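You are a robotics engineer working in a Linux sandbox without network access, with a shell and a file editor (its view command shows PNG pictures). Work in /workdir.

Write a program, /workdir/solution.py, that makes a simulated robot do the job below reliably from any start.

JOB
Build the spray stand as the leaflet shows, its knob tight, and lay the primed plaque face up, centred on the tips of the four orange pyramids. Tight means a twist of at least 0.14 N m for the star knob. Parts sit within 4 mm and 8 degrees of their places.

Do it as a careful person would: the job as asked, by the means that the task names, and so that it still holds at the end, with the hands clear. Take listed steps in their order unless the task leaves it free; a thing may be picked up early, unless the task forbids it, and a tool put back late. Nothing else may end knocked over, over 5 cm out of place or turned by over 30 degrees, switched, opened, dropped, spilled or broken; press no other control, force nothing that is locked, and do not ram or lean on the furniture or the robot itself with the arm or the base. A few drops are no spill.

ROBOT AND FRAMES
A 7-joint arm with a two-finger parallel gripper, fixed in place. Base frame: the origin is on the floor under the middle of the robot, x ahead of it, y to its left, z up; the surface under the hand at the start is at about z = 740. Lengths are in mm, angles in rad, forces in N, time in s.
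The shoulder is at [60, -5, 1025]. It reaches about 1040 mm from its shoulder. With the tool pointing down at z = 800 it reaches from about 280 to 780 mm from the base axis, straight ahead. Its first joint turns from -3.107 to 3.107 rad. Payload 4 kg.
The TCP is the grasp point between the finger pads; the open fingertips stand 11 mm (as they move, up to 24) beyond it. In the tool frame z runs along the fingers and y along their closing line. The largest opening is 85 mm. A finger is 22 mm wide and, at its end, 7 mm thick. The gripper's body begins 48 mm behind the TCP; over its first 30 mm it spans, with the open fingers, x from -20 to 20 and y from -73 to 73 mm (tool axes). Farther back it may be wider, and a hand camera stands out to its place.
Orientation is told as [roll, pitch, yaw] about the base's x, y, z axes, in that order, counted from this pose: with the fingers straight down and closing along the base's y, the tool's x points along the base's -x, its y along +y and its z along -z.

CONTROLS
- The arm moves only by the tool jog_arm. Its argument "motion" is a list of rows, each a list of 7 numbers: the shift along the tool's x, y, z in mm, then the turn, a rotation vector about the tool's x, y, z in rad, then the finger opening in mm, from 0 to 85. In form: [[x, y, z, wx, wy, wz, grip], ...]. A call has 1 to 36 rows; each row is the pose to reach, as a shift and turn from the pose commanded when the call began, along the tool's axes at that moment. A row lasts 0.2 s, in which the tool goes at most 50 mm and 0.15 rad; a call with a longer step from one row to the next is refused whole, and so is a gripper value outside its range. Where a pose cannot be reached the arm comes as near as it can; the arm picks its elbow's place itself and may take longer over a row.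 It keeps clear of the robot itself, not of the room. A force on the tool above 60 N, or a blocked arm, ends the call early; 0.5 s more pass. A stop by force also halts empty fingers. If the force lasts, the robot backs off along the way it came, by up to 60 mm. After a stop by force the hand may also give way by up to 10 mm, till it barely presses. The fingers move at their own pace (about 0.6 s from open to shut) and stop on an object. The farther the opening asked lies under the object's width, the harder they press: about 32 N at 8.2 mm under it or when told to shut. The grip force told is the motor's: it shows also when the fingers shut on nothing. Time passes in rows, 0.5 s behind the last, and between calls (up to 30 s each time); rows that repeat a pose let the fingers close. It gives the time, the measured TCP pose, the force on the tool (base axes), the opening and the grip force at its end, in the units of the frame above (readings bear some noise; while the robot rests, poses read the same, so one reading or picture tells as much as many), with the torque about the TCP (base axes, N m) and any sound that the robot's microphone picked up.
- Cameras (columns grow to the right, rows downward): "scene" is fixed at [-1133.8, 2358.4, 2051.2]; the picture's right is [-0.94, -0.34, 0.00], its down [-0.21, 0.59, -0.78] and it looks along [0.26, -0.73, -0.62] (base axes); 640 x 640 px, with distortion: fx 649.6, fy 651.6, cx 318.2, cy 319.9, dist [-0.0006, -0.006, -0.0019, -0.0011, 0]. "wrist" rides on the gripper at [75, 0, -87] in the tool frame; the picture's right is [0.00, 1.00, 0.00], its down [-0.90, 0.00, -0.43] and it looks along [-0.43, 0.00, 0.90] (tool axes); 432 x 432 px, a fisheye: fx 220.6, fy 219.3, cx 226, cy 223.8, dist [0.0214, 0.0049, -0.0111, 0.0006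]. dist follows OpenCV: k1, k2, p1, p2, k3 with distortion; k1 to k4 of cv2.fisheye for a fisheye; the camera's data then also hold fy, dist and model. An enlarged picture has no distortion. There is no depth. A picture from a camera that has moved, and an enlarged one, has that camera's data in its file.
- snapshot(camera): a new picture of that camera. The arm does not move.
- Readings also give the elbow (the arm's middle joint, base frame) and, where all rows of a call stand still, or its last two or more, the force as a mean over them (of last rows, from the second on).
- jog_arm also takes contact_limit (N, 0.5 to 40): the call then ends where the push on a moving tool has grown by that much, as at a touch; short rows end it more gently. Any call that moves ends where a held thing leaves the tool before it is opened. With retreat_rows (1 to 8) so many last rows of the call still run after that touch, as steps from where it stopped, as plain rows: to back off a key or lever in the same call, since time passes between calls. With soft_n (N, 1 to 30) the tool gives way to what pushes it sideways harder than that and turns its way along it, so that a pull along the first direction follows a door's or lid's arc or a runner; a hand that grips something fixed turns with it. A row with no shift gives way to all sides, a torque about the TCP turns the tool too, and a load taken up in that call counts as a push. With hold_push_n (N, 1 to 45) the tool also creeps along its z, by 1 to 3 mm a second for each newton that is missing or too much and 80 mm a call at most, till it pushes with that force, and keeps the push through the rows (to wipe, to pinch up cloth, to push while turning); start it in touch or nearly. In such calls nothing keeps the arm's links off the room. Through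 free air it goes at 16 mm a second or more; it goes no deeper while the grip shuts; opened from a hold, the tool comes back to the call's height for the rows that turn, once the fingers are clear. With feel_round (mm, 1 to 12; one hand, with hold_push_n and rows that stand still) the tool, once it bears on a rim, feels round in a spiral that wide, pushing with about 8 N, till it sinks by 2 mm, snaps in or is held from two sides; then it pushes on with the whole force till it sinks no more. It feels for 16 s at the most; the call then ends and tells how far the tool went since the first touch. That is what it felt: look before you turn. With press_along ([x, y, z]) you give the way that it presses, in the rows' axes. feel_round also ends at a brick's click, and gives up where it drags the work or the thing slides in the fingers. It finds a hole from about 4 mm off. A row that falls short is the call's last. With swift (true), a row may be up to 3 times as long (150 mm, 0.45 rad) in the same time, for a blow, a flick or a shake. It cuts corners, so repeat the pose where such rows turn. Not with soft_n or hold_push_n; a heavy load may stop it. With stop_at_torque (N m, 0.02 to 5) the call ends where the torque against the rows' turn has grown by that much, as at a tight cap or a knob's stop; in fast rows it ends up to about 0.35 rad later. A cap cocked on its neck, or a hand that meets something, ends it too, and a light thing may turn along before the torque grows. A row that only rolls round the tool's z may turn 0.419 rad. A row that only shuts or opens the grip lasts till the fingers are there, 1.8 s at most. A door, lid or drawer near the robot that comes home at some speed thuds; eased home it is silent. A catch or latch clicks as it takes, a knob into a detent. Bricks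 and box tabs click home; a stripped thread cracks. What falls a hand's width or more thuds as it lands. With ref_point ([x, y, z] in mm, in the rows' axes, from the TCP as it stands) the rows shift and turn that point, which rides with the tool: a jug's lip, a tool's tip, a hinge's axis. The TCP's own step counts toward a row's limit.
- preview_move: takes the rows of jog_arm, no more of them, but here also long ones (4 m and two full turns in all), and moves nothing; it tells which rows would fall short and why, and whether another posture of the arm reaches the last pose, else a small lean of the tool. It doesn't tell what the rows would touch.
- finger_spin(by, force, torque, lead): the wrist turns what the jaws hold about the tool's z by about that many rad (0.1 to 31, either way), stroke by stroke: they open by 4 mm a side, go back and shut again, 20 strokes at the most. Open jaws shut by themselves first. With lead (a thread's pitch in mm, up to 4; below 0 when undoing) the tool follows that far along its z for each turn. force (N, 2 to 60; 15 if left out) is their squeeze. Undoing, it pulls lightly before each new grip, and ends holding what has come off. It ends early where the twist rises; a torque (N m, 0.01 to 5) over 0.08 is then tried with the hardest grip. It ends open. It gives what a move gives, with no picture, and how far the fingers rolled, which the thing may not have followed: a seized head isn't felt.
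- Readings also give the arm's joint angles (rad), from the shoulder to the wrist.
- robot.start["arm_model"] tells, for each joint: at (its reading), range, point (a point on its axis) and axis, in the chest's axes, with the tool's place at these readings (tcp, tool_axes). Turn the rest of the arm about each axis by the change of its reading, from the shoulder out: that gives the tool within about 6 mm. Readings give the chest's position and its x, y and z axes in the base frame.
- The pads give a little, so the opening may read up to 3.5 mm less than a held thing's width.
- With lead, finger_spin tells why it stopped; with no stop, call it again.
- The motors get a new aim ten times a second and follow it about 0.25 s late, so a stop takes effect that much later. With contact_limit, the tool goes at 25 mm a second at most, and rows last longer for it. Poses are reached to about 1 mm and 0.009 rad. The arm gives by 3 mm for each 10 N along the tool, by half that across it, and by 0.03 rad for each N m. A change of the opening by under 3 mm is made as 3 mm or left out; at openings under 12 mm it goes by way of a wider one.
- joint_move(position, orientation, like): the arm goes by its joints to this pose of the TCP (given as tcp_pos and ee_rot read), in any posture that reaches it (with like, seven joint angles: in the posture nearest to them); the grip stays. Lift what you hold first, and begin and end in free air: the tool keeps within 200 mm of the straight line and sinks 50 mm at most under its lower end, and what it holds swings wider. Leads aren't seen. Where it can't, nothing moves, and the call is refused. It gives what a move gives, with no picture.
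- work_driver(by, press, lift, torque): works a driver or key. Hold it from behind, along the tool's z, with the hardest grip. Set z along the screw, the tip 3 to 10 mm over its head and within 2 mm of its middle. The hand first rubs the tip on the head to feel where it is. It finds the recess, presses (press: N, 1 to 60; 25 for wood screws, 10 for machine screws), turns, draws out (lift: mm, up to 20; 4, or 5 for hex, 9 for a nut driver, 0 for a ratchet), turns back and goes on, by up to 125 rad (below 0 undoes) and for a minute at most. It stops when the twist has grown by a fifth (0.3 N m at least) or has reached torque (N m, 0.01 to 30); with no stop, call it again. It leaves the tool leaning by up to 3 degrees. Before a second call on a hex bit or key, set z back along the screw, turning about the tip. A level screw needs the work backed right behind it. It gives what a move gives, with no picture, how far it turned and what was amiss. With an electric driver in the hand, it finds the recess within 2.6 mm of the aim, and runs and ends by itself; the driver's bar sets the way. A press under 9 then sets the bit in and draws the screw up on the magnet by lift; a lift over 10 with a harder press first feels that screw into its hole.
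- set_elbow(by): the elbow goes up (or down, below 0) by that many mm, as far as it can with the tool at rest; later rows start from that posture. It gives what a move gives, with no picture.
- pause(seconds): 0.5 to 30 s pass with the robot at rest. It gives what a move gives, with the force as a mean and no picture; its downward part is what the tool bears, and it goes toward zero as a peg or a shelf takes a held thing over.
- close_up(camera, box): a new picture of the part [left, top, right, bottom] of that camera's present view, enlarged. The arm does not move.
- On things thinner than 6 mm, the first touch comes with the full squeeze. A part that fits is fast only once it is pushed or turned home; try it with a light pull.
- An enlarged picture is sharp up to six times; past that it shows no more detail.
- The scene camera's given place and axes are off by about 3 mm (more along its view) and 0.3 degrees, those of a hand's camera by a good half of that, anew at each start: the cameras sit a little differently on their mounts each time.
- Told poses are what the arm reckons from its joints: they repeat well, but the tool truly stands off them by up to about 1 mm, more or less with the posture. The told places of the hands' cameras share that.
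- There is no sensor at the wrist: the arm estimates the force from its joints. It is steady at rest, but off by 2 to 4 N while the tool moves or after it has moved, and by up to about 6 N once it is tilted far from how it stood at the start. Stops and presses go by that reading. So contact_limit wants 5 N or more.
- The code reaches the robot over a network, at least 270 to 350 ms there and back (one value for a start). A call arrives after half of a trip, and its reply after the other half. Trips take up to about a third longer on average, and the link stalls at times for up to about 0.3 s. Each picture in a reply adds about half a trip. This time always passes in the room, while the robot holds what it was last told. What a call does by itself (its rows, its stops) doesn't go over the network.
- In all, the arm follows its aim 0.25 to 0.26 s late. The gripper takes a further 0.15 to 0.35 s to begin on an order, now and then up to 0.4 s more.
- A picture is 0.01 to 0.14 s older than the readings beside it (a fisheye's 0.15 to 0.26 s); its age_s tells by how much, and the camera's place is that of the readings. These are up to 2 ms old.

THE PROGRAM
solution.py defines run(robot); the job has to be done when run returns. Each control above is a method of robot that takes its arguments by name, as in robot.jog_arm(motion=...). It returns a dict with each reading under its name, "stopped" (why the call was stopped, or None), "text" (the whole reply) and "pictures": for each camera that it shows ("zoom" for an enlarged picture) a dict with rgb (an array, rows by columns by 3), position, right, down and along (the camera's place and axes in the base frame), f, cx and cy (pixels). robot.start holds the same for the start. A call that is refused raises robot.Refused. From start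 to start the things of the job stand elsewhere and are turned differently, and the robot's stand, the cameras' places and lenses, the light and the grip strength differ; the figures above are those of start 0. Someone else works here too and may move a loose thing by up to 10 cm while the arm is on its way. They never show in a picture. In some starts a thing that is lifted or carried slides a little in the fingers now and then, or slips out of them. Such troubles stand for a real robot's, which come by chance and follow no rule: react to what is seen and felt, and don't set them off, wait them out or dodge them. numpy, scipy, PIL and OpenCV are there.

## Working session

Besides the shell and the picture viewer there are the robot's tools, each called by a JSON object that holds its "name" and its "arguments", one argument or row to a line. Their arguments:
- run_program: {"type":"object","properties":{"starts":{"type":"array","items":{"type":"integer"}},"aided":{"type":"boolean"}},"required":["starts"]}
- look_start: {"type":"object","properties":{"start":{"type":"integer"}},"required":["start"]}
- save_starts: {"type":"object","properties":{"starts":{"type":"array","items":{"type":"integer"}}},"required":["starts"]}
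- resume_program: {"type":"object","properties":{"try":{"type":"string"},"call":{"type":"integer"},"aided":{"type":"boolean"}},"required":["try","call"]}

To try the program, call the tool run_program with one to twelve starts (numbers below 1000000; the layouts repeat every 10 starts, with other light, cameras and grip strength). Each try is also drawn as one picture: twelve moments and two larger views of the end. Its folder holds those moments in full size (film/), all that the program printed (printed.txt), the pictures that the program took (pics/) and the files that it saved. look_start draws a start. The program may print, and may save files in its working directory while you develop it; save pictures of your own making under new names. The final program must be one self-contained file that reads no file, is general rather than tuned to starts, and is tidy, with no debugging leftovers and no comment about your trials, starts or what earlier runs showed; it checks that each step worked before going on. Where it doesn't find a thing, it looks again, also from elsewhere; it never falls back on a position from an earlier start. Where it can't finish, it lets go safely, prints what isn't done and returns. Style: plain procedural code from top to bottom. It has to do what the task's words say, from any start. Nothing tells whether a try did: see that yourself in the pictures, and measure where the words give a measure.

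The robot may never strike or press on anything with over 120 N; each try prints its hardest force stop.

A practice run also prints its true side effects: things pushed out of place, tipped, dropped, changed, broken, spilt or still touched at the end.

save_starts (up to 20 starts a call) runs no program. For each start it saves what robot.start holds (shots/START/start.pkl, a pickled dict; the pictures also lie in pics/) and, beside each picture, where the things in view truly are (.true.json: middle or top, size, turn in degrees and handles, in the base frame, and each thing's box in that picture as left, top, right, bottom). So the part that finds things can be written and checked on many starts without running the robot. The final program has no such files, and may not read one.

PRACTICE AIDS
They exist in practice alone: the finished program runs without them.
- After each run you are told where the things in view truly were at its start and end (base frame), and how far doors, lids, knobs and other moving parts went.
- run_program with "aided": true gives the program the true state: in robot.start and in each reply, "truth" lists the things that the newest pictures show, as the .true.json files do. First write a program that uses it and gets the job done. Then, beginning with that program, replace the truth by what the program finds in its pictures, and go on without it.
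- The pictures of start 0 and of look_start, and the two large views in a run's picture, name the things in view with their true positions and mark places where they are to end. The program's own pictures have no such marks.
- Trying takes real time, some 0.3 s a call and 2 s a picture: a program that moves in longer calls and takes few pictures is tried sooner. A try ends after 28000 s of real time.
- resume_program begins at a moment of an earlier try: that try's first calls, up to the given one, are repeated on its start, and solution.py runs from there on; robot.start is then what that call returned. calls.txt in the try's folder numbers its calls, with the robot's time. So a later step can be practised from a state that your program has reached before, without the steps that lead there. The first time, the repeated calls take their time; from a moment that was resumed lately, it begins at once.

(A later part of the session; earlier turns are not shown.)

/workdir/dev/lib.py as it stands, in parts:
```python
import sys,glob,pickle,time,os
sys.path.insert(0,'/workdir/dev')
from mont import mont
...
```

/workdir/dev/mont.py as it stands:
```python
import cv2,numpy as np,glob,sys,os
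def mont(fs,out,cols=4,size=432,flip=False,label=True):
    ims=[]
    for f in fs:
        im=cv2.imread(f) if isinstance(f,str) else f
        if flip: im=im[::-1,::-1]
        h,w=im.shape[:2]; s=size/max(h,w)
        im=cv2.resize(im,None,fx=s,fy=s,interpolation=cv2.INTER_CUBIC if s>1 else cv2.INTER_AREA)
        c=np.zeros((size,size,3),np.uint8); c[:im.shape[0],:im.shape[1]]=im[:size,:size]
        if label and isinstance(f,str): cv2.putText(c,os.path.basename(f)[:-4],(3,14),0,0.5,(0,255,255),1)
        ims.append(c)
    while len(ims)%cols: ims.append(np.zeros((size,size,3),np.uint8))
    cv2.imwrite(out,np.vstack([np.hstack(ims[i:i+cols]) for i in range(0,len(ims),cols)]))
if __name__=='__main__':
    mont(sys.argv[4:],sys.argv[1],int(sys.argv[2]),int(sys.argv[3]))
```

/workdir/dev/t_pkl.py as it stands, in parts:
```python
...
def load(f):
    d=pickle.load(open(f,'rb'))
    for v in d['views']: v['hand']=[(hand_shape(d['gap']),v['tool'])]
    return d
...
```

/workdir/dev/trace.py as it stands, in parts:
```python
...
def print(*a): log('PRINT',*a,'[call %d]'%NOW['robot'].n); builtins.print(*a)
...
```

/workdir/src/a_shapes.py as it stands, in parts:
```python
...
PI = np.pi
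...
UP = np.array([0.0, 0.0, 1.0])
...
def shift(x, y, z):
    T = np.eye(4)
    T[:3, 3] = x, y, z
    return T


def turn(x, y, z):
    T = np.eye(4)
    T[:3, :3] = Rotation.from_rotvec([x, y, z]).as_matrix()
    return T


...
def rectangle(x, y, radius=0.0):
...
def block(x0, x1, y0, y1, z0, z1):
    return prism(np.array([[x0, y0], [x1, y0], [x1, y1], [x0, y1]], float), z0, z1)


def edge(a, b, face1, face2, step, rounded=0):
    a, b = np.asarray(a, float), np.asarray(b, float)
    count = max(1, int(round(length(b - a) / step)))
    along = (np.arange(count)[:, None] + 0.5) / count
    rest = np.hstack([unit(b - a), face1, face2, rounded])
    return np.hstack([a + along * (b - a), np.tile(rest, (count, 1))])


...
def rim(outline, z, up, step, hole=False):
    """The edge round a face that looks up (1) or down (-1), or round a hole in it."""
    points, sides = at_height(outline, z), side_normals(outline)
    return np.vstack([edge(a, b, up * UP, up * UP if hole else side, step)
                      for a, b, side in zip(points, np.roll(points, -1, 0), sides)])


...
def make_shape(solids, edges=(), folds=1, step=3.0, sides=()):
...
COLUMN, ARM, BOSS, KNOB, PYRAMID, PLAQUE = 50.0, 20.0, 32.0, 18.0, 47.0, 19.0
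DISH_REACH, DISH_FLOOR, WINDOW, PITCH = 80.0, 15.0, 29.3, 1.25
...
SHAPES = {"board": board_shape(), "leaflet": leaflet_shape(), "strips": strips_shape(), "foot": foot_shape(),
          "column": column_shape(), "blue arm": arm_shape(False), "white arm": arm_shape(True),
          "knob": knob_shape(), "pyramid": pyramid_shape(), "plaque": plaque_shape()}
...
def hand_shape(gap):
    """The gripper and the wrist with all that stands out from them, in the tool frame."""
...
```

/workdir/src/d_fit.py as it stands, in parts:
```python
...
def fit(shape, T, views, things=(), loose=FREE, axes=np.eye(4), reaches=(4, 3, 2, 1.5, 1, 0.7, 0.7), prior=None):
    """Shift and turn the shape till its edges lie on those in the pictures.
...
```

```bash
cd /workdir; grep -v "  jog.*None$" runs/023_start41/log.txt | grep -v "near_\|hold_" | cut -c1-170 | awk 'NR<=150'
```

```text
  110 state /workdir/runs/022_start41/state_slip_over_post_61.pkl
  110 ==== STEP slip_over_post ['column'] after call 0
  110 plan column [416.2 -354.3 765.1 | yaw 9.0 tilt 0.0] cost 1.20 lean 0 w 34 49 49 goal [628.0 -50.2 790.5 | yaw -44.8 tilt 0.0] 0.5s
  135 DROP column [625.7 -56.1 903.9 | yaw -43.7 tilt 0.3] row 23 of 26
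  138 PRINT Setback: the column slipped in the fingers. [call 13]
  138 ==== STEP put_down [] after call 13
  149 v002_locate_column share 0.82 [628.2 -50.1 790.4 | yaw -45.4 tilt 0.0] d [  2.2   5.4 -12.1] rot [ 0.2 -0.  -1.6] n 2 1s
  149 ==== STEP slip_over_post ['column'] after call 20
  149 ==== STEP park ['pyramid'] after call 20
  149 plan pyramid [751.7 -59.0 754.9 | yaw -37.3 tilt 0.0] cost 0.54 lean 0 w 30 45 45 goal [369.7 -431.6 740.1 | yaw -150.0 tilt 0.0] 0.1s
  175 DROP pyramid [516.7 -362.2 782.8 | yaw -114.4 tilt 4.2] row 23 of 33
  179 PRINT Setback: the pyramid slipped in the fingers. [call 33]
  179 ==== STEP put_down [] after call 33
  191 v004_locate_plaque share 0.85 [672.5 -360.7 774.9 | yaw -89.9 tilt 0.0] d [-0.1  0.  -0. ] rot [-0.  0.  0.] n 8 2s
  201 v005_locate_pyramid share 0.88 [515.3 -364.4 755.3 | yaw -114.7 tilt 0.0] d [-3.  -1.4 -2.3] rot [-3.9  1.2 -0.6] n 2 1s
  201 plan pyramid [705.7 -226.1 755.3 | yaw 15.3 tilt 0.0] cost 0.49 lean 0 w 30 45 45 goal [369.7 -431.6 740.1 | yaw 30.0 tilt 0.0] 0.2s
  201 ==== STEP park ['pyramid'] after call 50
  201 plan pyramid [517.7 -44.0 755.1 | yaw -54.5 tilt 0.0] cost 0.27 lean 0 w 30 45 45 goal [369.7 -431.6 740.1 | yaw 30.0 tilt 0.0] 0.1s
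  219 DROP pyramid [496.4 -223.9 771.5 | yaw 49.9 tilt 0.1] row 10 of 26
  223 PRINT Setback: the pyramid slipped in the fingers. [call 61]
  223 ==== STEP put_down [] after call 61
  225 SLIP at [452.3, -317.9, 813.4] gap 0.0 stopped in row 7: the held thing left the tool; the commanded pose is now the measured one
  230 PRINT Setback: the pyramid slipped in the fingers. [call 65]
  236 v007_locate_pyramid share 0.89 [515.6 -364.6 755.5 | yaw -114.7 tilt 0.0] d [ 0.3 -0.1  0.2] rot [0. 0. 0.] n 2 1s
  243 v008_locate_pyramid share 0.40 [447.5 -266.6 802.0 | yaw 71.8 tilt 99.1] d [-16.2  25.4  38.7] rot [ 89.2 -45.1  21.7] n 2 4s
  252 v009_locate_pyramid share 0.40 [447.6 -266.7 804.9 | yaw 69.5 tilt 99.6] d [-16.2  25.3  26.4] rot [ 89.8 -44.5  19.9] n 2 4s
  266 spot pyramid [('0.54', '[456.0 -272.0 753.1 | yaw 0.0 tilt 0.0]'), ('0.03', '[236.0 -180.0 753.1 | yaw 0.0 tilt 0.0]'), ('0.02', '[232.0 -8.0 753.1 | yaw 0.0 tilt 0
  275 v010_locate_pyramid share 0.62 [447.1 -256.2 763.8 | yaw -7.0 tilt 116.5] d [-11.3  -2.  -18.2] rot [116.3  -8.1  -4.4] n 2 4s
  284 v011_locate_knob share 0.43 [463.5 -273.7 765.4 | yaw -21.4 tilt 90.1] d [22.9 12.8 14.6] rot [-83.9 -32.9   3.3] n 2 3s
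  298 spot knob [('0.71', '[360.0 -276.0 748.1 | yaw 0.0 tilt 0.0]'), ('0.19', '[632.0 196.0 748.1 | yaw 0.0 tilt 0.0]'), ('0.17', '[720.0 -332.0 748.1 | yaw 0.0 tilt 0.0
  306 v012_locate_knob share 0.85 [351.7 -284.2 740.3 | yaw -22.8 tilt 0.0] d [-8.3 -8.2 -7.7] rot [  0.    0.  -22.8] n 2 1s
  312 v013_locate_knob share 0.85 [351.7 -284.1 740.3 | yaw -22.7 tilt 0.0] d [-0.   0.1 -0.1] rot [-0.  -0.   0.2] n 2 1s
  312 plan pyramid [705.7 -226.1 755.3 | yaw 15.3 tilt 0.0] cost 0.49 lean 0 w 30 45 45 goal [369.7 -431.6 740.1 | yaw 30.0 tilt 0.0] 0.1s
  312 plan pyramid [557.6 105.2 755.3 | yaw 0.1 tilt 0.0] cost 0.30 lean 0 w 30 45 45 goal [409.1 408.4 740.1 | yaw -45.0 tilt 0.0] 0.1s
  312 ==== STEP slip_over_post ['blue arm'] after call 105
  312 plan blue arm [628.1 205.2 754.8 | yaw 0.1 tilt 0.0] cost 1.20 lean 0 w 34 49 49 goal [628.0 -50.2 815.5 | yaw -44.8 tilt 0.0] 0.1s
  332 DROP blue arm [641.7 103.2 832.8 | yaw -17.6 tilt 0.4] row 8 of 19
  335 PRINT Setback: the blue arm slipped in the fingers. [call 116]
  335 ==== STEP put_down [] after call 116
  348 v015_locate_white_arm share 0.91 [628.2 320.5 755.0 | yaw 0.1 tilt 0.0] d [0.  0.1 0.5] rot [-0. -0.  0.] n 4 1s
  357 v016_locate_blue_arm share 0.41 [631.2 108.7 755.4 | yaw -27.1 tilt 0.0] d [-10.4   5.3   0. ] rot [-0.4  0.2 -9.6] n 4 7s
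  376 spot blue arm [('0.80', '[640.0 124.0 755.1 | yaw 140.0 tilt 0.0]'), ('0.28', '[560.0 96.0 755.1 | yaw 75.0 tilt 0.0]'), ('0.28', '[560.0 248.0 755.1 | yaw 105.0 ti
  385 v017_locate_blue_arm share 0.94 [640.0 122.9 755.0 | yaw -38.8 tilt 0.0] d [-0.  -1.1 -0.1] rot [-0.  -0.   1.2] n 4 1s
  395 v018_locate_pyramid share 0.33 [442.4 -270.5 748.8 | yaw 14.0 tilt 76.4] d [-9.  23.2 -6.6] rot [ 59.6  48.6 -23.9] n 2 4s
  404 v019_locate_pyramid share 0.39 [446.1 -276.9 745.7 | yaw 87.4 tilt 92.5] d [ -5.2  16.3 -30.3] rot [94.4  3.3 34.7] n 2 4s
  418 spot pyramid [('0.72', '[560.0 104.0 753.1 | yaw 0.0 tilt 0.0]'), ('0.54', '[456.0 -272.0 753.1 | yaw 0.0 tilt 0.0]'), ('0.06', '[232.0 -184.0 753.1 | yaw 0.0 tilt 
  425 v020_locate_pyramid share 0.88 [558.0 105.2 755.6 | yaw 0.0 tilt 0.0] d [-2.   1.2  2.5] rot [ 0. -0.  0.] n 2 1s
  433 v021_locate_pyramid share 0.86 [557.5 104.6 755.8 | yaw 0.0 tilt 0.0] d [-0.  -0.6  0.5] rot [-0.  0. -0.] n 2 1s
  446 spot pyramid [('0.55', '[456.0 -272.0 753.1 | yaw 0.0 tilt 0.0]'), ('0.02', '[232.0 -68.0 753.1 | yaw 0.0 tilt 0.0]'), ('0.01', '[240.0 -176.0 753.1 | yaw 0.0 tilt 
  453 v022_locate_pyramid share 0.66 [447.3 -255.8 765.3 | yaw -8.3 tilt 117.8] d [-11.4  -1.3 -17.1] rot [117.5  -9.4  -5.1] n 2 4s
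  462 v023_locate_pyramid share 0.71 [447.7 -256.6 765.2 | yaw -10.8 tilt 120.3] d [ 0.3 -0.3 -0.9] rot [2.7 1.1 0. ] n 2 4s
  462 plan pyramid [705.7 -226.1 755.3 | yaw 15.3 tilt 0.0] cost 0.49 lean 0 w 30 45 45 goal [369.7 -431.6 740.1 | yaw 30.0 tilt 0.0] 0.1s
  462 plan pyramid [558.0 105.2 755.6 | yaw 0.0 tilt 0.0] cost 0.30 lean 0 w 30 45 45 goal [409.1 408.4 740.1 | yaw -45.0 tilt 0.0] 0.1s
  462 ==== STEP slip_over_post ['blue arm'] after call 179
  462 plan blue arm [640.0 122.9 755.0 | yaw -38.8 tilt 0.0] cost 1.20 lean 0 w 34 49 49 goal [628.0 -50.2 815.5 | yaw -44.8 tilt 0.0] 0.1s
  504 v027_locate_blue_arm share 0.81 [627.9 -51.0 814.8 | yaw -44.6 tilt 0.0] d [ 0.6 -0.6 -0.5] rot [ 0.2  0.  -0.1] n 4 2s
  504 plan pyramid [705.7 -226.1 755.3 | yaw 15.3 tilt 0.0] cost 0.49 lean 0 w 30 45 45 goal [369.7 -431.6 740.1 | yaw 30.0 tilt 0.0] 0.1s
  504 plan pyramid [558.0 105.2 755.6 | yaw 0.0 tilt 0.0] cost 0.30 lean 0 w 30 45 45 goal [409.1 408.4 740.1 | yaw -45.0 tilt 0.0] 0.1s
  504 ==== STEP slip_over_post ['white arm'] after call 205
  504 plan white arm [628.2 320.5 755.0 | yaw 0.1 tilt 0.0] cost 1.20 lean 0 w 34 49 49 goal [628.0 -50.2 815.5 | yaw 45.2 tilt 0.0] 0.1s
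  524 DROP white arm [653.5 200.6 800.8 | yaw 13.9 tilt 0.3] row 9 of 26
  527 PRINT Setback: the white arm slipped in the fingers. [call 216]
  527 ==== STEP put_down [] after call 216
  538 v029_locate_white_arm share 0.88 [653.9 200.4 755.0 | yaw 14.4 tilt 0.0] d [ 0.2  0.  -0.3] rot [ 0.1 -0.1  0.2] n 4 2s
  546 v030_locate_pyramid share 0.89 [558.0 105.1 755.0 | yaw 0.0 tilt 0.0] d [-0.  -0.1 -0.6] rot [-0.  0. -0.] n 2 1s
  546 plan pyramid [705.7 -226.1 755.3 | yaw 15.3 tilt 0.0] cost 0.49 lean 0 w 30 45 45 goal [369.7 -431.6 740.1 | yaw 30.0 tilt 0.0] 0.1s
  546 plan pyramid [558.0 105.1 755.0 | yaw 0.0 tilt 0.0] cost 0.30 lean 0 w 30 45 45 goal [409.1 408.4 740.1 | yaw -45.0 tilt 0.0] 0.1s
  546 ==== STEP slip_over_post ['white arm'] after call 229
  546 plan white arm [653.9 200.4 755.0 | yaw 14.4 tilt 0.0] cost 1.20 lean 0 w 34 49 49 goal [628.0 -50.2 815.5 | yaw 45.2 tilt 0.0] 0.1s
  584 v034_locate_white_arm share 0.89 [629.0 -49.6 815.3 | yaw 45.1 tilt 0.0] d [1.  0.3 0. ] rot [0.2 0.2 0. ] n 4 2s
  584 ==== STEP screw_on_knob [] after call 254
  584 plan knob [351.7 -284.1 740.3 | yaw -22.7 tilt 0.0] cost 0.28 lean 0 w 33 48 48 goal [628.0 -50.2 847.5 | yaw -49.8 tilt 0.0] 0.3s
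  619   jog 1 None {'contact_limit': 6} err [-0.5  1.4  0.6] F [-1.1, 2.3, 1.3] gap 34.4 stopped in row 1: the force on the tool changed by as much as was aske
  620 call 273 spin {'by': 25, 'force': 15, 'torque': 0.25, 'lead': 1.25} [627.5, -50.3, 881.6] 51.6 None ['fingers rolled: 15.01']
  683 call 274 spin {'by': 25, 'force': 15, 'torque': 0.25, 'lead': 1.25} [627.2, -50.1, 879.0] 51.6 None ['fingers rolled: 12.566']
  743 call 275 spin {'by': 25, 'force': 15, 'torque': 0.25, 'lead': 1.25} [626.7, -50.2, 877.3] 52.0 the twist at the wrist rose to the torque asked for ['fingers rolled:
  817 v038_locate_knob share 0.79 [627.6 -50.1 847.0 | yaw 12.1 tilt 0.0] d [ 0.8 -0.  -1.2] rot [-0.4  1.1  4.5] n 2 1s
  826 v039_locate_blue_arm share 0.79 [627.9 -51.2 814.9 | yaw -44.6 tilt 0.0] d [ 0.1 -0.2  0. ] rot [ 0.  0. -0.] n 4 2s
  834 v040_locate_white_arm share 0.91 [628.3 -50.7 815.0 | yaw 45.0 tilt 0.0] d [-0.7 -1.1 -0.3] rot [-0.   0.  -0.1] n 4 1s
  834 ==== STEP set_pyramids [] after call 293
  834 plan pyramid [705.7 -226.1 755.3 | yaw 15.3 tilt 0.0] cost 1.12 lean 0 w 31 46 46 goal [684.9 -107.4 829.9 | yaw 30.2 tilt 0.0] 0.3s
  867 v044_locate_pyramid share 0.88 [684.7 -107.7 830.8 | yaw 30.4 tilt 0.0] d [0.1 0.  0.3] rot [-0.1  0.1  0.2] n 2 1s
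  867 plan pyramid [558.0 105.1 755.0 | yaw 0.0 tilt 0.0] cost 1.12 lean 0 w 31 46 46 goal [684.8 5.9 830.0 | yaw -89.8 tilt 0.0] 0.1s
  899 v048_locate_pyramid share 0.82 [685.6 5.5 830.5 | yaw -90.1 tilt 0.0] d [ 0.4 -0.3  0.2] rot [ 0.2 -0.  -0.3] n 2 1s
  899 plan pyramid [515.6 -364.6 755.5 | yaw -114.7 tilt 0.0] cost 1.01 lean 0 w 30 45 45 goal [571.7 -107.2 830.0 | yaw 30.2 tilt 0.0] 0.1s
  938 v052_locate_pyramid share 0.80 [571.9 -107.8 830.3 | yaw 30.4 tilt 0.0] d [-0.2 -0.5  0.2] rot [0.  0.  0.3] n 2 1s
  938 plan pyramid [447.7 -256.6 765.2 | yaw -10.8 tilt 120.3] cost inf 0.1s
  938 ==== STEP park ['pyramid'] after call 355
  938 plan pyramid [447.7 -256.6 765.2 | yaw -10.8 tilt 120.3] cost inf 0.1s
  938 plan pyramid [447.7 -256.6 765.2 | yaw -10.8 tilt 120.3] cost inf 0.1s
  938 plan pyramid [447.7 -256.6 765.2 | yaw -10.8 tilt 120.3] cost 2.36 lean -90 w 14 29 29 goal [375.1 -442.5 760.1 | yaw -135.0 tilt 113.8] 0.1s
  977 v055_locate_pyramid share 0.69 [375.3 -441.5 761.0 | yaw -135.5 tilt 113.8] d [0.2 0.9 1.3] rot [ 0.3 -0.1 -0.4] n 2 4s
  977 plan pyramid [375.3 -441.5 761.0 | yaw -135.5 tilt 113.8] cost inf 0.1s
  977 ==== STEP park ['pyramid'] after call 375
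  977 plan pyramid [375.3 -441.5 761.0 | yaw -135.5 tilt 113.8] cost inf 0.1s
  977 plan pyramid [375.3 -441.5 761.0 | yaw -135.5 tilt 113.8] cost 3.17 lean -65 w 14 29 29 goal [344.5 -496.9 749.4 | yaw -135.0 tilt 22.0] 0.1s
 1016 v058_locate_pyramid share 0.85 [352.1 -491.0 739.7 | yaw -132.5 tilt 0.0] d [ 2.2  0.8 -8.3] rot [ 16.  -15.2   2.3] n 2 1s
 1016 plan pyramid [352.1 -491.0 739.7 | yaw -132.5 tilt 0.0] cost 1.12 lean 0 w 31 46 46 goal [571.0 5.0 829.9 | yaw -89.8 tilt 0.0] 0.1s
 1057 v062_locate_pyramid share 0.88 [571.1 5.5 829.9 | yaw -90.4 tilt 0.0] d [ 0.1 -0.8 -0.7] rot [ 0.1 -0.  -0.6] n 2 1s
 1057 ==== STEP lay_plaque [] after call 417
 1057 plan plaque [672.5 -360.7 774.9 | yaw -89.9 tilt 0.0] cost 1.17 lean 15 w 33 48 48 goal [628.2 -50.7 877.4 | yaw -89.8 tilt 0.0] 0.1s
 1078 DROP plaque [641.2 -86.2 907.0 | yaw -89.9 tilt 0.4] row 20 of 24
 1082 PRINT Setback: the plaque slipped in the fingers. [call 429]
 1082 ==== STEP put_down [] after call 429
 1093 v064_locate_plaque share 0.24 [625.7 -56.6 846.3 | yaw -85.9 tilt 63.1] d [-10.3  22.3  10.5] rot [49.2 39.2  3.4] n 4 9s
 1113   jog 8 None {} err [ 0.9 -0.8 14.7] F [-8.8, 6.4, 26.6] gap 73.6 it fell short
 1113 PRINT Setback: the arm stopped on its way: it fell short. [call 442]
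 1117   jog 15 None {} err [  4.5   0.8 -14.9] F [-1.5, -0.1, -0.3] gap 48.4 it fell short
 1117 PRINT Setback: the arm stopped on its way: it fell short. [call 443]
 1122 v065_locate_plaque share 0.24 [663.1 -108.9 816.4 | yaw -90.0 tilt 2.9] d [ 21.1 -23.3 -14.2] rot [-1.1 -3.1 -0.1] n 4 9s
 1141 v066_locate_plaque share 0.26 [619.2 -79.6 800.2 | yaw 89.0 tilt 14.8] d [-22.6   8.1  33.8] rot [ -3.   22.7 177.3] n 4 8s
 1161 spot plaque [('0.20', '[812.0 -204.0 775.1 | yaw 95.0 tilt 0.0]'), ('0.16', '[628.0 -124.0 775.1 | yaw 115.0 tilt 0.0]'), ('0.16', '[700.0 -220.0 775.1 | yaw 105.0 
 1170 v067_locate_plaque share 0.25 [835.3 -189.8 800.2 | yaw -93.7 tilt 57.4] d [15.3 13.3 20.7] rot [-81.5 -15.6 151.1] n 5 11s
 1192 v068_locate_plaque share 0.25 [615.5 -102.3 811.5 | yaw 107.3 tilt 19.9] d [-13.8  24.6  35.9] rot [-17.6  -9.3  -7.6] n 4 9s
 1209 v069_locate_plaque share 0.30 [701.3 -247.1 761.0 | yaw -78.4 tilt 9.5] d [  1.  -25.5 -14.2] rot [ -3.2  14.3 176. ] n 7 14s
 1230 v070_locate_pyramid share 0.82 [568.2 -105.8 830.0 | yaw 34.1 tilt 0.0] d [-3.7  2.  -0.3] rot [-0.  -0.   3.7] n 2 1s
 1237 v071_locate_pyramid share 0.33 [672.9 -97.7 840.1 | yaw 58.3 tilt 113.8] d [-18.1  27.1 -18.8] rot [-114.  -12.   18.] n 2 4s
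 1250 v072_locate_pyramid share 0.35 [667.5 -129.3 782.8 | yaw 0.9 tilt 53.8] d [ -3.2 -29.6   9.2] rot [ 14.   52.5 -27.3] n 2 4s
 1261 v073_locate_pyramid share 0.29 [668.7 -73.8 914.9 | yaw 10.3 tilt 133.0] d [-25.8  23.1  32. ] rot [112.7 -71.3 -10.1] n 2 4s
 1278 spot pyramid [('0.51', '[580.0 16.0 753.1 | yaw 0.0 tilt 0.0]'), ('0.51', '[656.0 -148.0 753.1 | yaw 0.0 tilt 0.0]'), ('0.46', '[708.0 12.0 753.1 | yaw 0.0 tilt 0.0
 1290 v074_locate_pyramid share 0.42 [617.4 44.5 818.2 | yaw -27.2 tilt 139.2] d [25.2 23.9 29.9] rot [  78.9 -115.5  -12.2] n 2 4s
 1301 v075_locate_pyramid share 0.74 [677.8 -149.1 776.3 | yaw -7.2 tilt 113.8] d [ 4.2  3.9 -4.9] rot [ -23.6 -111.4   -4.7] n 2 1s
 1308 v076_locate_pyramid share 0.81 [681.8 5.9 830.6 | yaw -87.8 tilt 0.0] d [-3.8  0.4  0.1] rot [0.  0.  2.3] n 2 1s
 1315 v077_locate_pyramid share 0.85 [573.9 3.9 830.5 | yaw -87.1 tilt 0.0] d [ 2.8 -1.6  0.5] rot [-0.  -0.   3.3] n 2 1s
 1315 ==== STEP set_pyramids [] after call 522
 1323 v078_locate_plaque share 0.27 [651.5 -102.2 844.5 | yaw -85.1 tilt 44.2] d [  9.1 -23.4  11.3] rot [43.6 -8.2  4.4] n 8 17s
 1351 v079_locate_plaque share 0.25 [645.9 -109.9 786.3 | yaw -77.3 tilt 6.6] d [  4.3 -25.6  20.2] rot [ 6.6 -1.4 12.5] n 8 17s
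 1382 spot plaque [('0.72', '[704.0 -280.0 775.1 | yaw 105.0 tilt 0.0]'), ('0.31', '[744.0 -268.0 775.1 | yaw 105.0 tilt 0.0]'), ('0.29', '[620.0 -300.0 775.1 | yaw 105.0
 1393 v080_locate_plaque share 0.61 [707.7 -280.2 767.0 | yaw -78.3 tilt 9.6] d [ 3.3  1.3 -8.2] rot [ -3.5  14.4 176. ] n 8 16s
 1393 ==== STEP park ['pyramid'] after call 558
 1393 plan pyramid [568.2 -105.8 830.0 | yaw 34.1 tilt 0.0] cost 1.35 lean 0 w 31 46 46 goal [369.7 -431.6 740.1 | yaw 165.0 tilt 0.0] 0.2s
 1446 v083_locate_pyramid share 0.85 [369.3 -432.6 739.9 | yaw 164.6 tilt 0.0] d [-0.3 -0.4 -0.6] rot [ 0.4 -0.2 -0.7] n 2 1s
 1446 ==== STEP park ['pyramid'] after call 579
 1446 plan pyramid [681.8 5.9 830.6 | yaw -87.8 tilt 0.0] cost 1.47 lean 0 w 30 45 45 goal [409.1 408.4 740.1 | yaw -45.0 tilt 0.0] 0.1s
 1487 v086_locate_pyramid share 0.89 [409.4 409.3 740.2 | yaw -45.2 tilt 0.0] d [-0.1  0.6 -0.5] rot [ 0.3  0.1 -0.1] n 2 1s
 1487 plan pyramid [573.9 3.9 830.5 | yaw -87.1 tilt 0.0] cost 1.12 lean 0 w 31 46 46 goal [571.0 5.0 829.9 | yaw -89.8 tilt 0.0] 0.1s
 1517 v090_locate_pyramid share 0.87 [570.5 6.3 830.5 | yaw -90.3 tilt 0.0] d [-0.   0.2  0.1] rot [ 0.1 -0.1 -0.7] n 2 1s
 1517 plan pyramid [677.8 -149.1 776.3 | yaw -7.2 tilt 113.8] cost inf 0.1s
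 1517 ==== STEP park ['pyramid'] after call 620
 1517 plan pyramid [677.8 -149.1 776.3 | yaw -7.2 tilt 113.8] cost inf 0.1s
 1517 plan pyramid [677.8 -149.1 776.3 | yaw -7.2 tilt 113.8] cost inf 0.1s
 1517 plan pyramid [677.8 -149.1 776.3 | yaw -7.2 tilt 113.8] cost inf 0.1s
 1545 v091_locate_pyramid share 0.80 [674.3 -149.5 775.8 | yaw -10.4 tilt 113.8] d [26.3  0.6 -0.5] rot [ 0.   0.  -3.2] n 2 1s
 1554 v092_locate_pyramid share 0.73 [674.8 -150.1 775.2 | yaw -10.4 tilt 113.8] d [ 0.4 -0.6 -0.6] rot [-0. -0.  0.] n 2 1s
 1554 plan pyramid [674.8 -150.1 775.2 | yaw -10.4 tilt 113.8] cost inf 0.1s
 1554 ==== STEP park ['pyramid'] after call 635
 1554 plan pyramid [674.8 -150.1 775.2 | yaw -10.4 tilt 113.8] cost inf 0.1s
 1554 plan pyramid [674.8 -150.1 775.2 | yaw -10.4 tilt 113.8] cost inf 0.1s
 1554 plan pyramid [674.8 -150.1 775.2 | yaw -10.4 tilt 113.8] cost inf 0.1s
 1554 plan pyramid [674.8 -150.1 775.2 | yaw -10.4 tilt 113.8] cost inf 0.1s
```

```bash
cd /workdir; cd runs/023_start41; python3 - <<'E'
import cv2,glob,numpy as np
def row(p,n=2):
    im=cv2.imread(glob.glob(p+'*.jpg')[0]); return im[:,:432*n]
a=np.hstack([row('v064',3)]); b=np.hstack([row('v010',2),row('v091',1)]); c=np.hstack([row('v080',3)])
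cv2.imwrite('/tmp/a.png',np.vstack([a,b,c]))
E
awk '$1>=1545 && $1<=1620' log.txt | grep -v "plan pyr" | cut -c1-170 | head -40; awk '$1>=1517 && $1<=1545' log.txt | grep jog | cut -c1-170
```

```text
 1545 v091_locate_pyramid share 0.80 [674.3 -149.5 775.8 | yaw -10.4 tilt 113.8] d [26.3  0.6 -0.5] rot [ 0.   0.  -3.2] n 2 1s
 1554 v092_locate_pyramid share 0.73 [674.8 -150.1 775.2 | yaw -10.4 tilt 113.8] d [ 0.4 -0.6 -0.6] rot [-0. -0.  0.] n 2 1s
 1554 ==== STEP park ['pyramid'] after call 635
 1554 plan plaque [707.7 -280.2 767.0 | yaw -78.3 tilt 9.6] cost 2.04 lean 15 w 33 48 48 goal [409.8 -531.6 740.1 | yaw 135.0 tilt 0.0] 0.1s
 1567   jog 1 None {'contact_limit': 8} err [ 0.8  0.1 -0.7] F [-0.1, 1.7, 0.7] gap 48.4 None
 1567 v093_near_plaque share 0.56 [707.3 -278.8 767.4 | yaw -78.5 tilt 9.6] d [-0.3  1.4 -0. ] rot [-0.   0.  -0.2] n 2 
 1570   jog 2 None {'contact_limit': 8} err [ 0.6 -0.  -0.7] F [-1.1, 2.7, 2.1] gap 48.4 None
 1571   jog 2 None {'contact_limit': 8} err [ 0.5  0.2 -0.1] F [-2.3, 2.0, 1.2] gap 48.4 None
 1572   jog 2 None {'contact_limit': 8} err [ 0.7 -0.3 -0.5] F [-1.2, 1.6, 0.5] gap 48.4 None
 1575   jog 2 0 {} err [ 0.6 -0.1 -0.4] F [-1.1, 2.1, 0.5] gap 32.8 None
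 1584 v094_hold_plaque share 0.80 [410.6 -532.3 766.6 | yaw 135.3 tilt 3.1] d [-0.3  0.2 -1.1] rot [ 1.8 -2.7 -0.1] n 2 gap 32.8
 1586   jog 2 None {'contact_limit': 6} err [ 1.1 -1.8  2.5] F [-0.9, 3.2, 2.3] gap 32.8 None
 1588   jog 1 None {'contact_limit': 6} err [ 1.2 -1.4  1.3] F [-1.1, 0.8, 2.1] gap 32.8 None
 1588   jog 1 None {'contact_limit': 6} err [ 1.4 -1.6  3.6] F [-0.2, 3.0, 2.9] gap 32.8 None
 1590   jog 2 48 {} err [ 1.1 -1.4  3.8] F [0.4, 2.5, 0.3] gap 48.4 None
 1599 v095_locate_plaque share 0.59 [411.4 -530.6 743.5 | yaw 135.3 tilt 7.6] d [0.2 0.3 0.5] rot [ 5.6 -5.3  0.1] n 7 14s
 1599 ==== STEP park ['pyramid'] after call 662
 1529   jog 1 None {'contact_limit': 8} err [-0.5  0.  -0.7] F [0.5, 4.2, 0.6] gap 0.0 None
 1532   jog 4 None {'contact_limit': 8} err [-1.1  0.2 -0.9] F [-0.5, 4.1, 0.3] gap 0.0 None
 1533   jog 2 None {'contact_limit': 8} err [-0.5  0.2 -1.2] F [0.8, 3.8, 0.9] gap 0.0 None
 1535   jog 5 None {'contact_limit': 8} err [ 0.4 -1.5  1.2] F [2.9, 2.1, 2.6] gap 0.0 None
```

View /tmp/a.png

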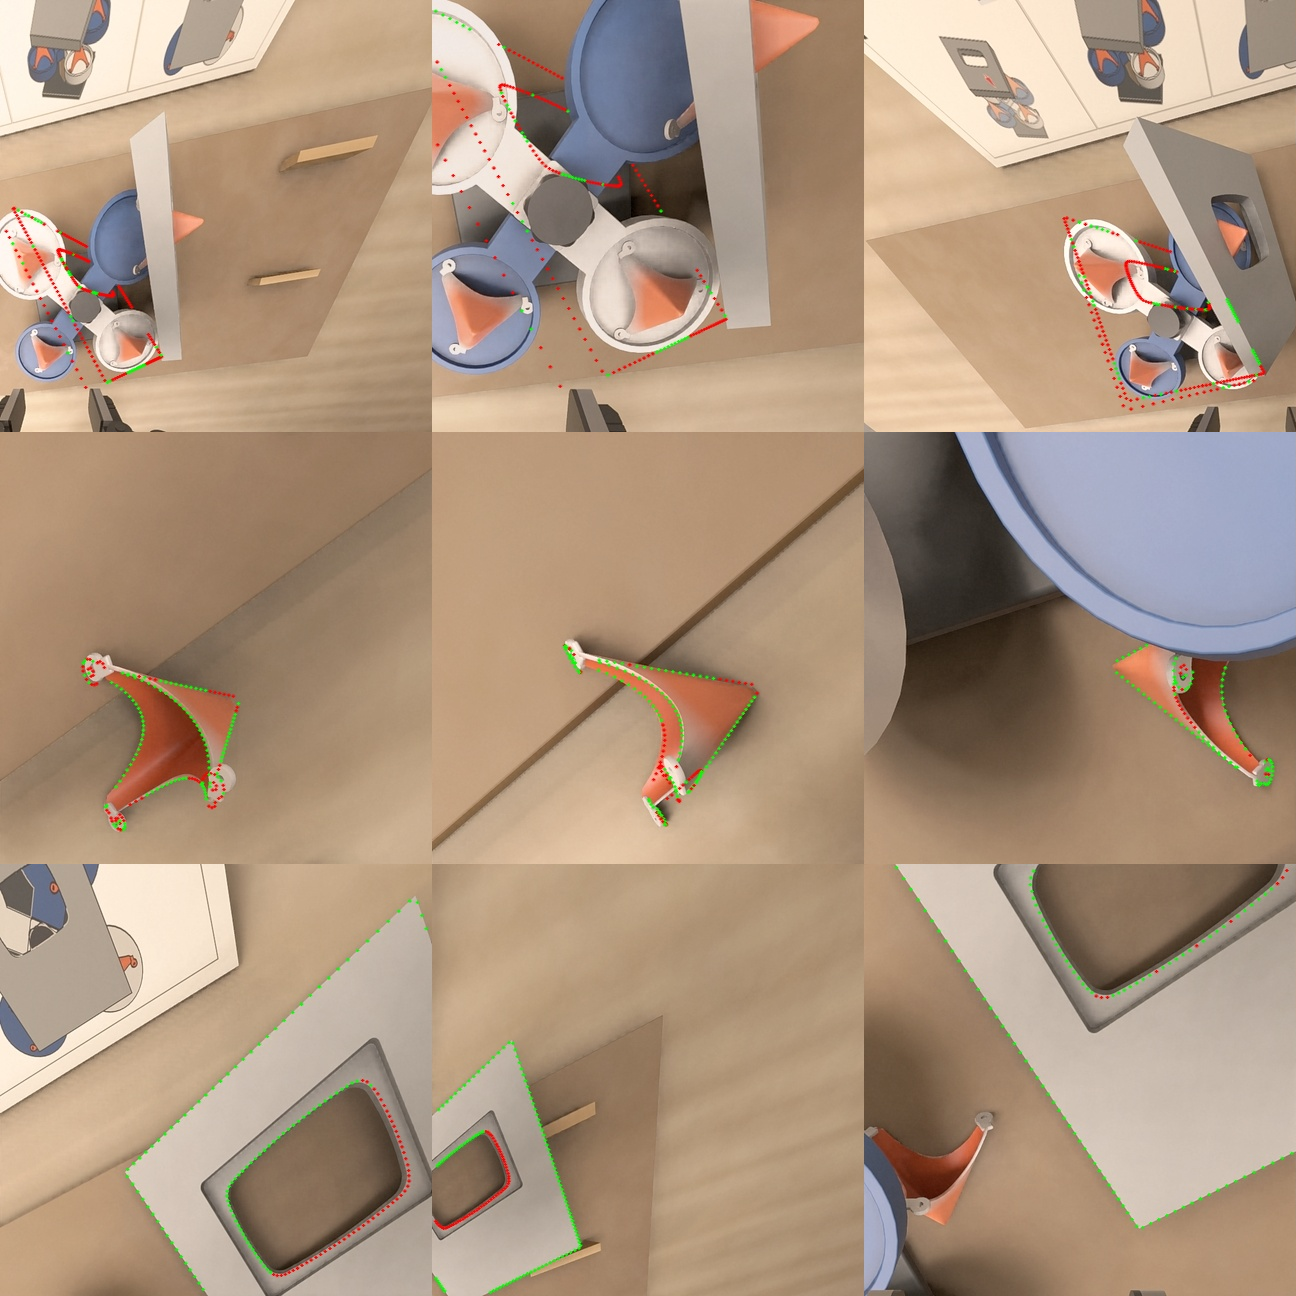

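```bash
cd /workdir; cat > /tmp/t_reb.py <<'E'
import sys; sys.path.insert(0,'/workdir/dev')
from lib import *
d=pickle.load(open(glob.glob('/workdir/runs/023_start41/v080*.pkl')[0],'rb'))
views=d['views']
for v in views: v['hand']=[(hand_shape(d['gap']),v['tool'])]
T=d['T']@shift(0,0,PLAQUE)@turn(0,PI,0)
out=make_shape([block(-73,73,-89,89,0,PLAQUE)],[rim(rectangle(146,178),PLAQUE,1,4),rim(rectangle(146,178),0,-1,4)])
T,q,e=fit(out,T,views); print(q,e,T)
best=[]
for x in np.arange(44,52,0.5):
    ed=[edge([s*x,0,0],[s*x,58,0],-UP,-UP,2) for s in (1,-1)]
    sh=dict(out,edges=np.vstack(ed)); best.append((round(fit(sh,T,views,reaches=())[1],2),x))
print(sorted(best)[-5:])
for rng in (np.arange(-12,3,.5),np.arange(56,70,.5)):
  best=[]
  for y in rng:
    sh=dict(out,edges=edge([-42,y,0],[42,y,0],-UP,-UP,2)); best.append((round(fit(sh,T,views,reaches=())[1],2),y))
  print(sorted(best)[-5:])
sh=SHAPES['plaque']; w=sh['edges'][(np.abs(sh['edges'][:,0])<45)&(np.abs(sh['edges'][:,1]-WINDOW)<30)].copy()
best=[]
for z in np.arange(2,19,1.):
    w[:,2]=z; w[:,6:9]=w[:,9:12]=-UP
    best.append((round(fit(dict(sh,edges=w,solids=[]),T,views,reaches=())[1],2),z))
print(best)
E
python3 /tmp/t_reb.py
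```

```text
0.9202498205911089 307.17513744685766 [[  -0.2     0.98    0.04  706.91]
 [   0.96    0.2    -0.17 -276.87]
 [  -0.17    0.     -0.98  785.85]
 [   0.      0.      0.      1.  ]]
[(np.float64(0.35), np.float64(45.0)), (np.float64(0.49), np.float64(47.0)), (np.float64(0.6), np.float64(45.5)), (np.float64(0.83), np.float64(46.5)), (np.float64(0.88), np.float64(46.0))]
[(np.float64(0.44), np.float64(-2.0)), (np.float64(0.49), np.float64(-3.5)), (np.float64(0.64), np.float64(-5.0)), (np.float64(0.79), np.float64(-4.0)), (np.float64(0.92), np.float64(-4.5))]
[(np.float64(0.56), np.float64(62.0)), (np.float64(0.59), np.float64(59.5)), (np.float64(0.69), np.float64(62.5)), (np.float64(0.7), np.float64(63.5)), (np.float64(0.87), np.float64(63.0))]
[(np.float64(0.38), np.float64(2.0)), (np.float64(0.43), np.float64(3.0)), (np.float64(0.5), np.float64(4.0)), (np.float64(0.6), np.float64(5.0)), (np.float64(0.72), np.float64(6.0)), (np.float64(0.81), np.float64(7.0)), (np.float64(0.79), np.float64(8.0)), (np.float64(0.71), np.float64(9.0)), (np.float64(0.63), np.float64(10.0)), (np.float64(0.57), np.float64(11.0)), (np.float64(0.53), np.float64(12.0)), (np.float64(0.51), np.float64(13.0)), (np.float64(0.48), np.float64(14.0)), (np.float64(0.48), np.float64(15.0)), (np.float64(0.47), np.float64(16.0)), (np.float64(0.49), np.float64(17.0)), (np.float64(0.4), np.float64(18.0))]
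```

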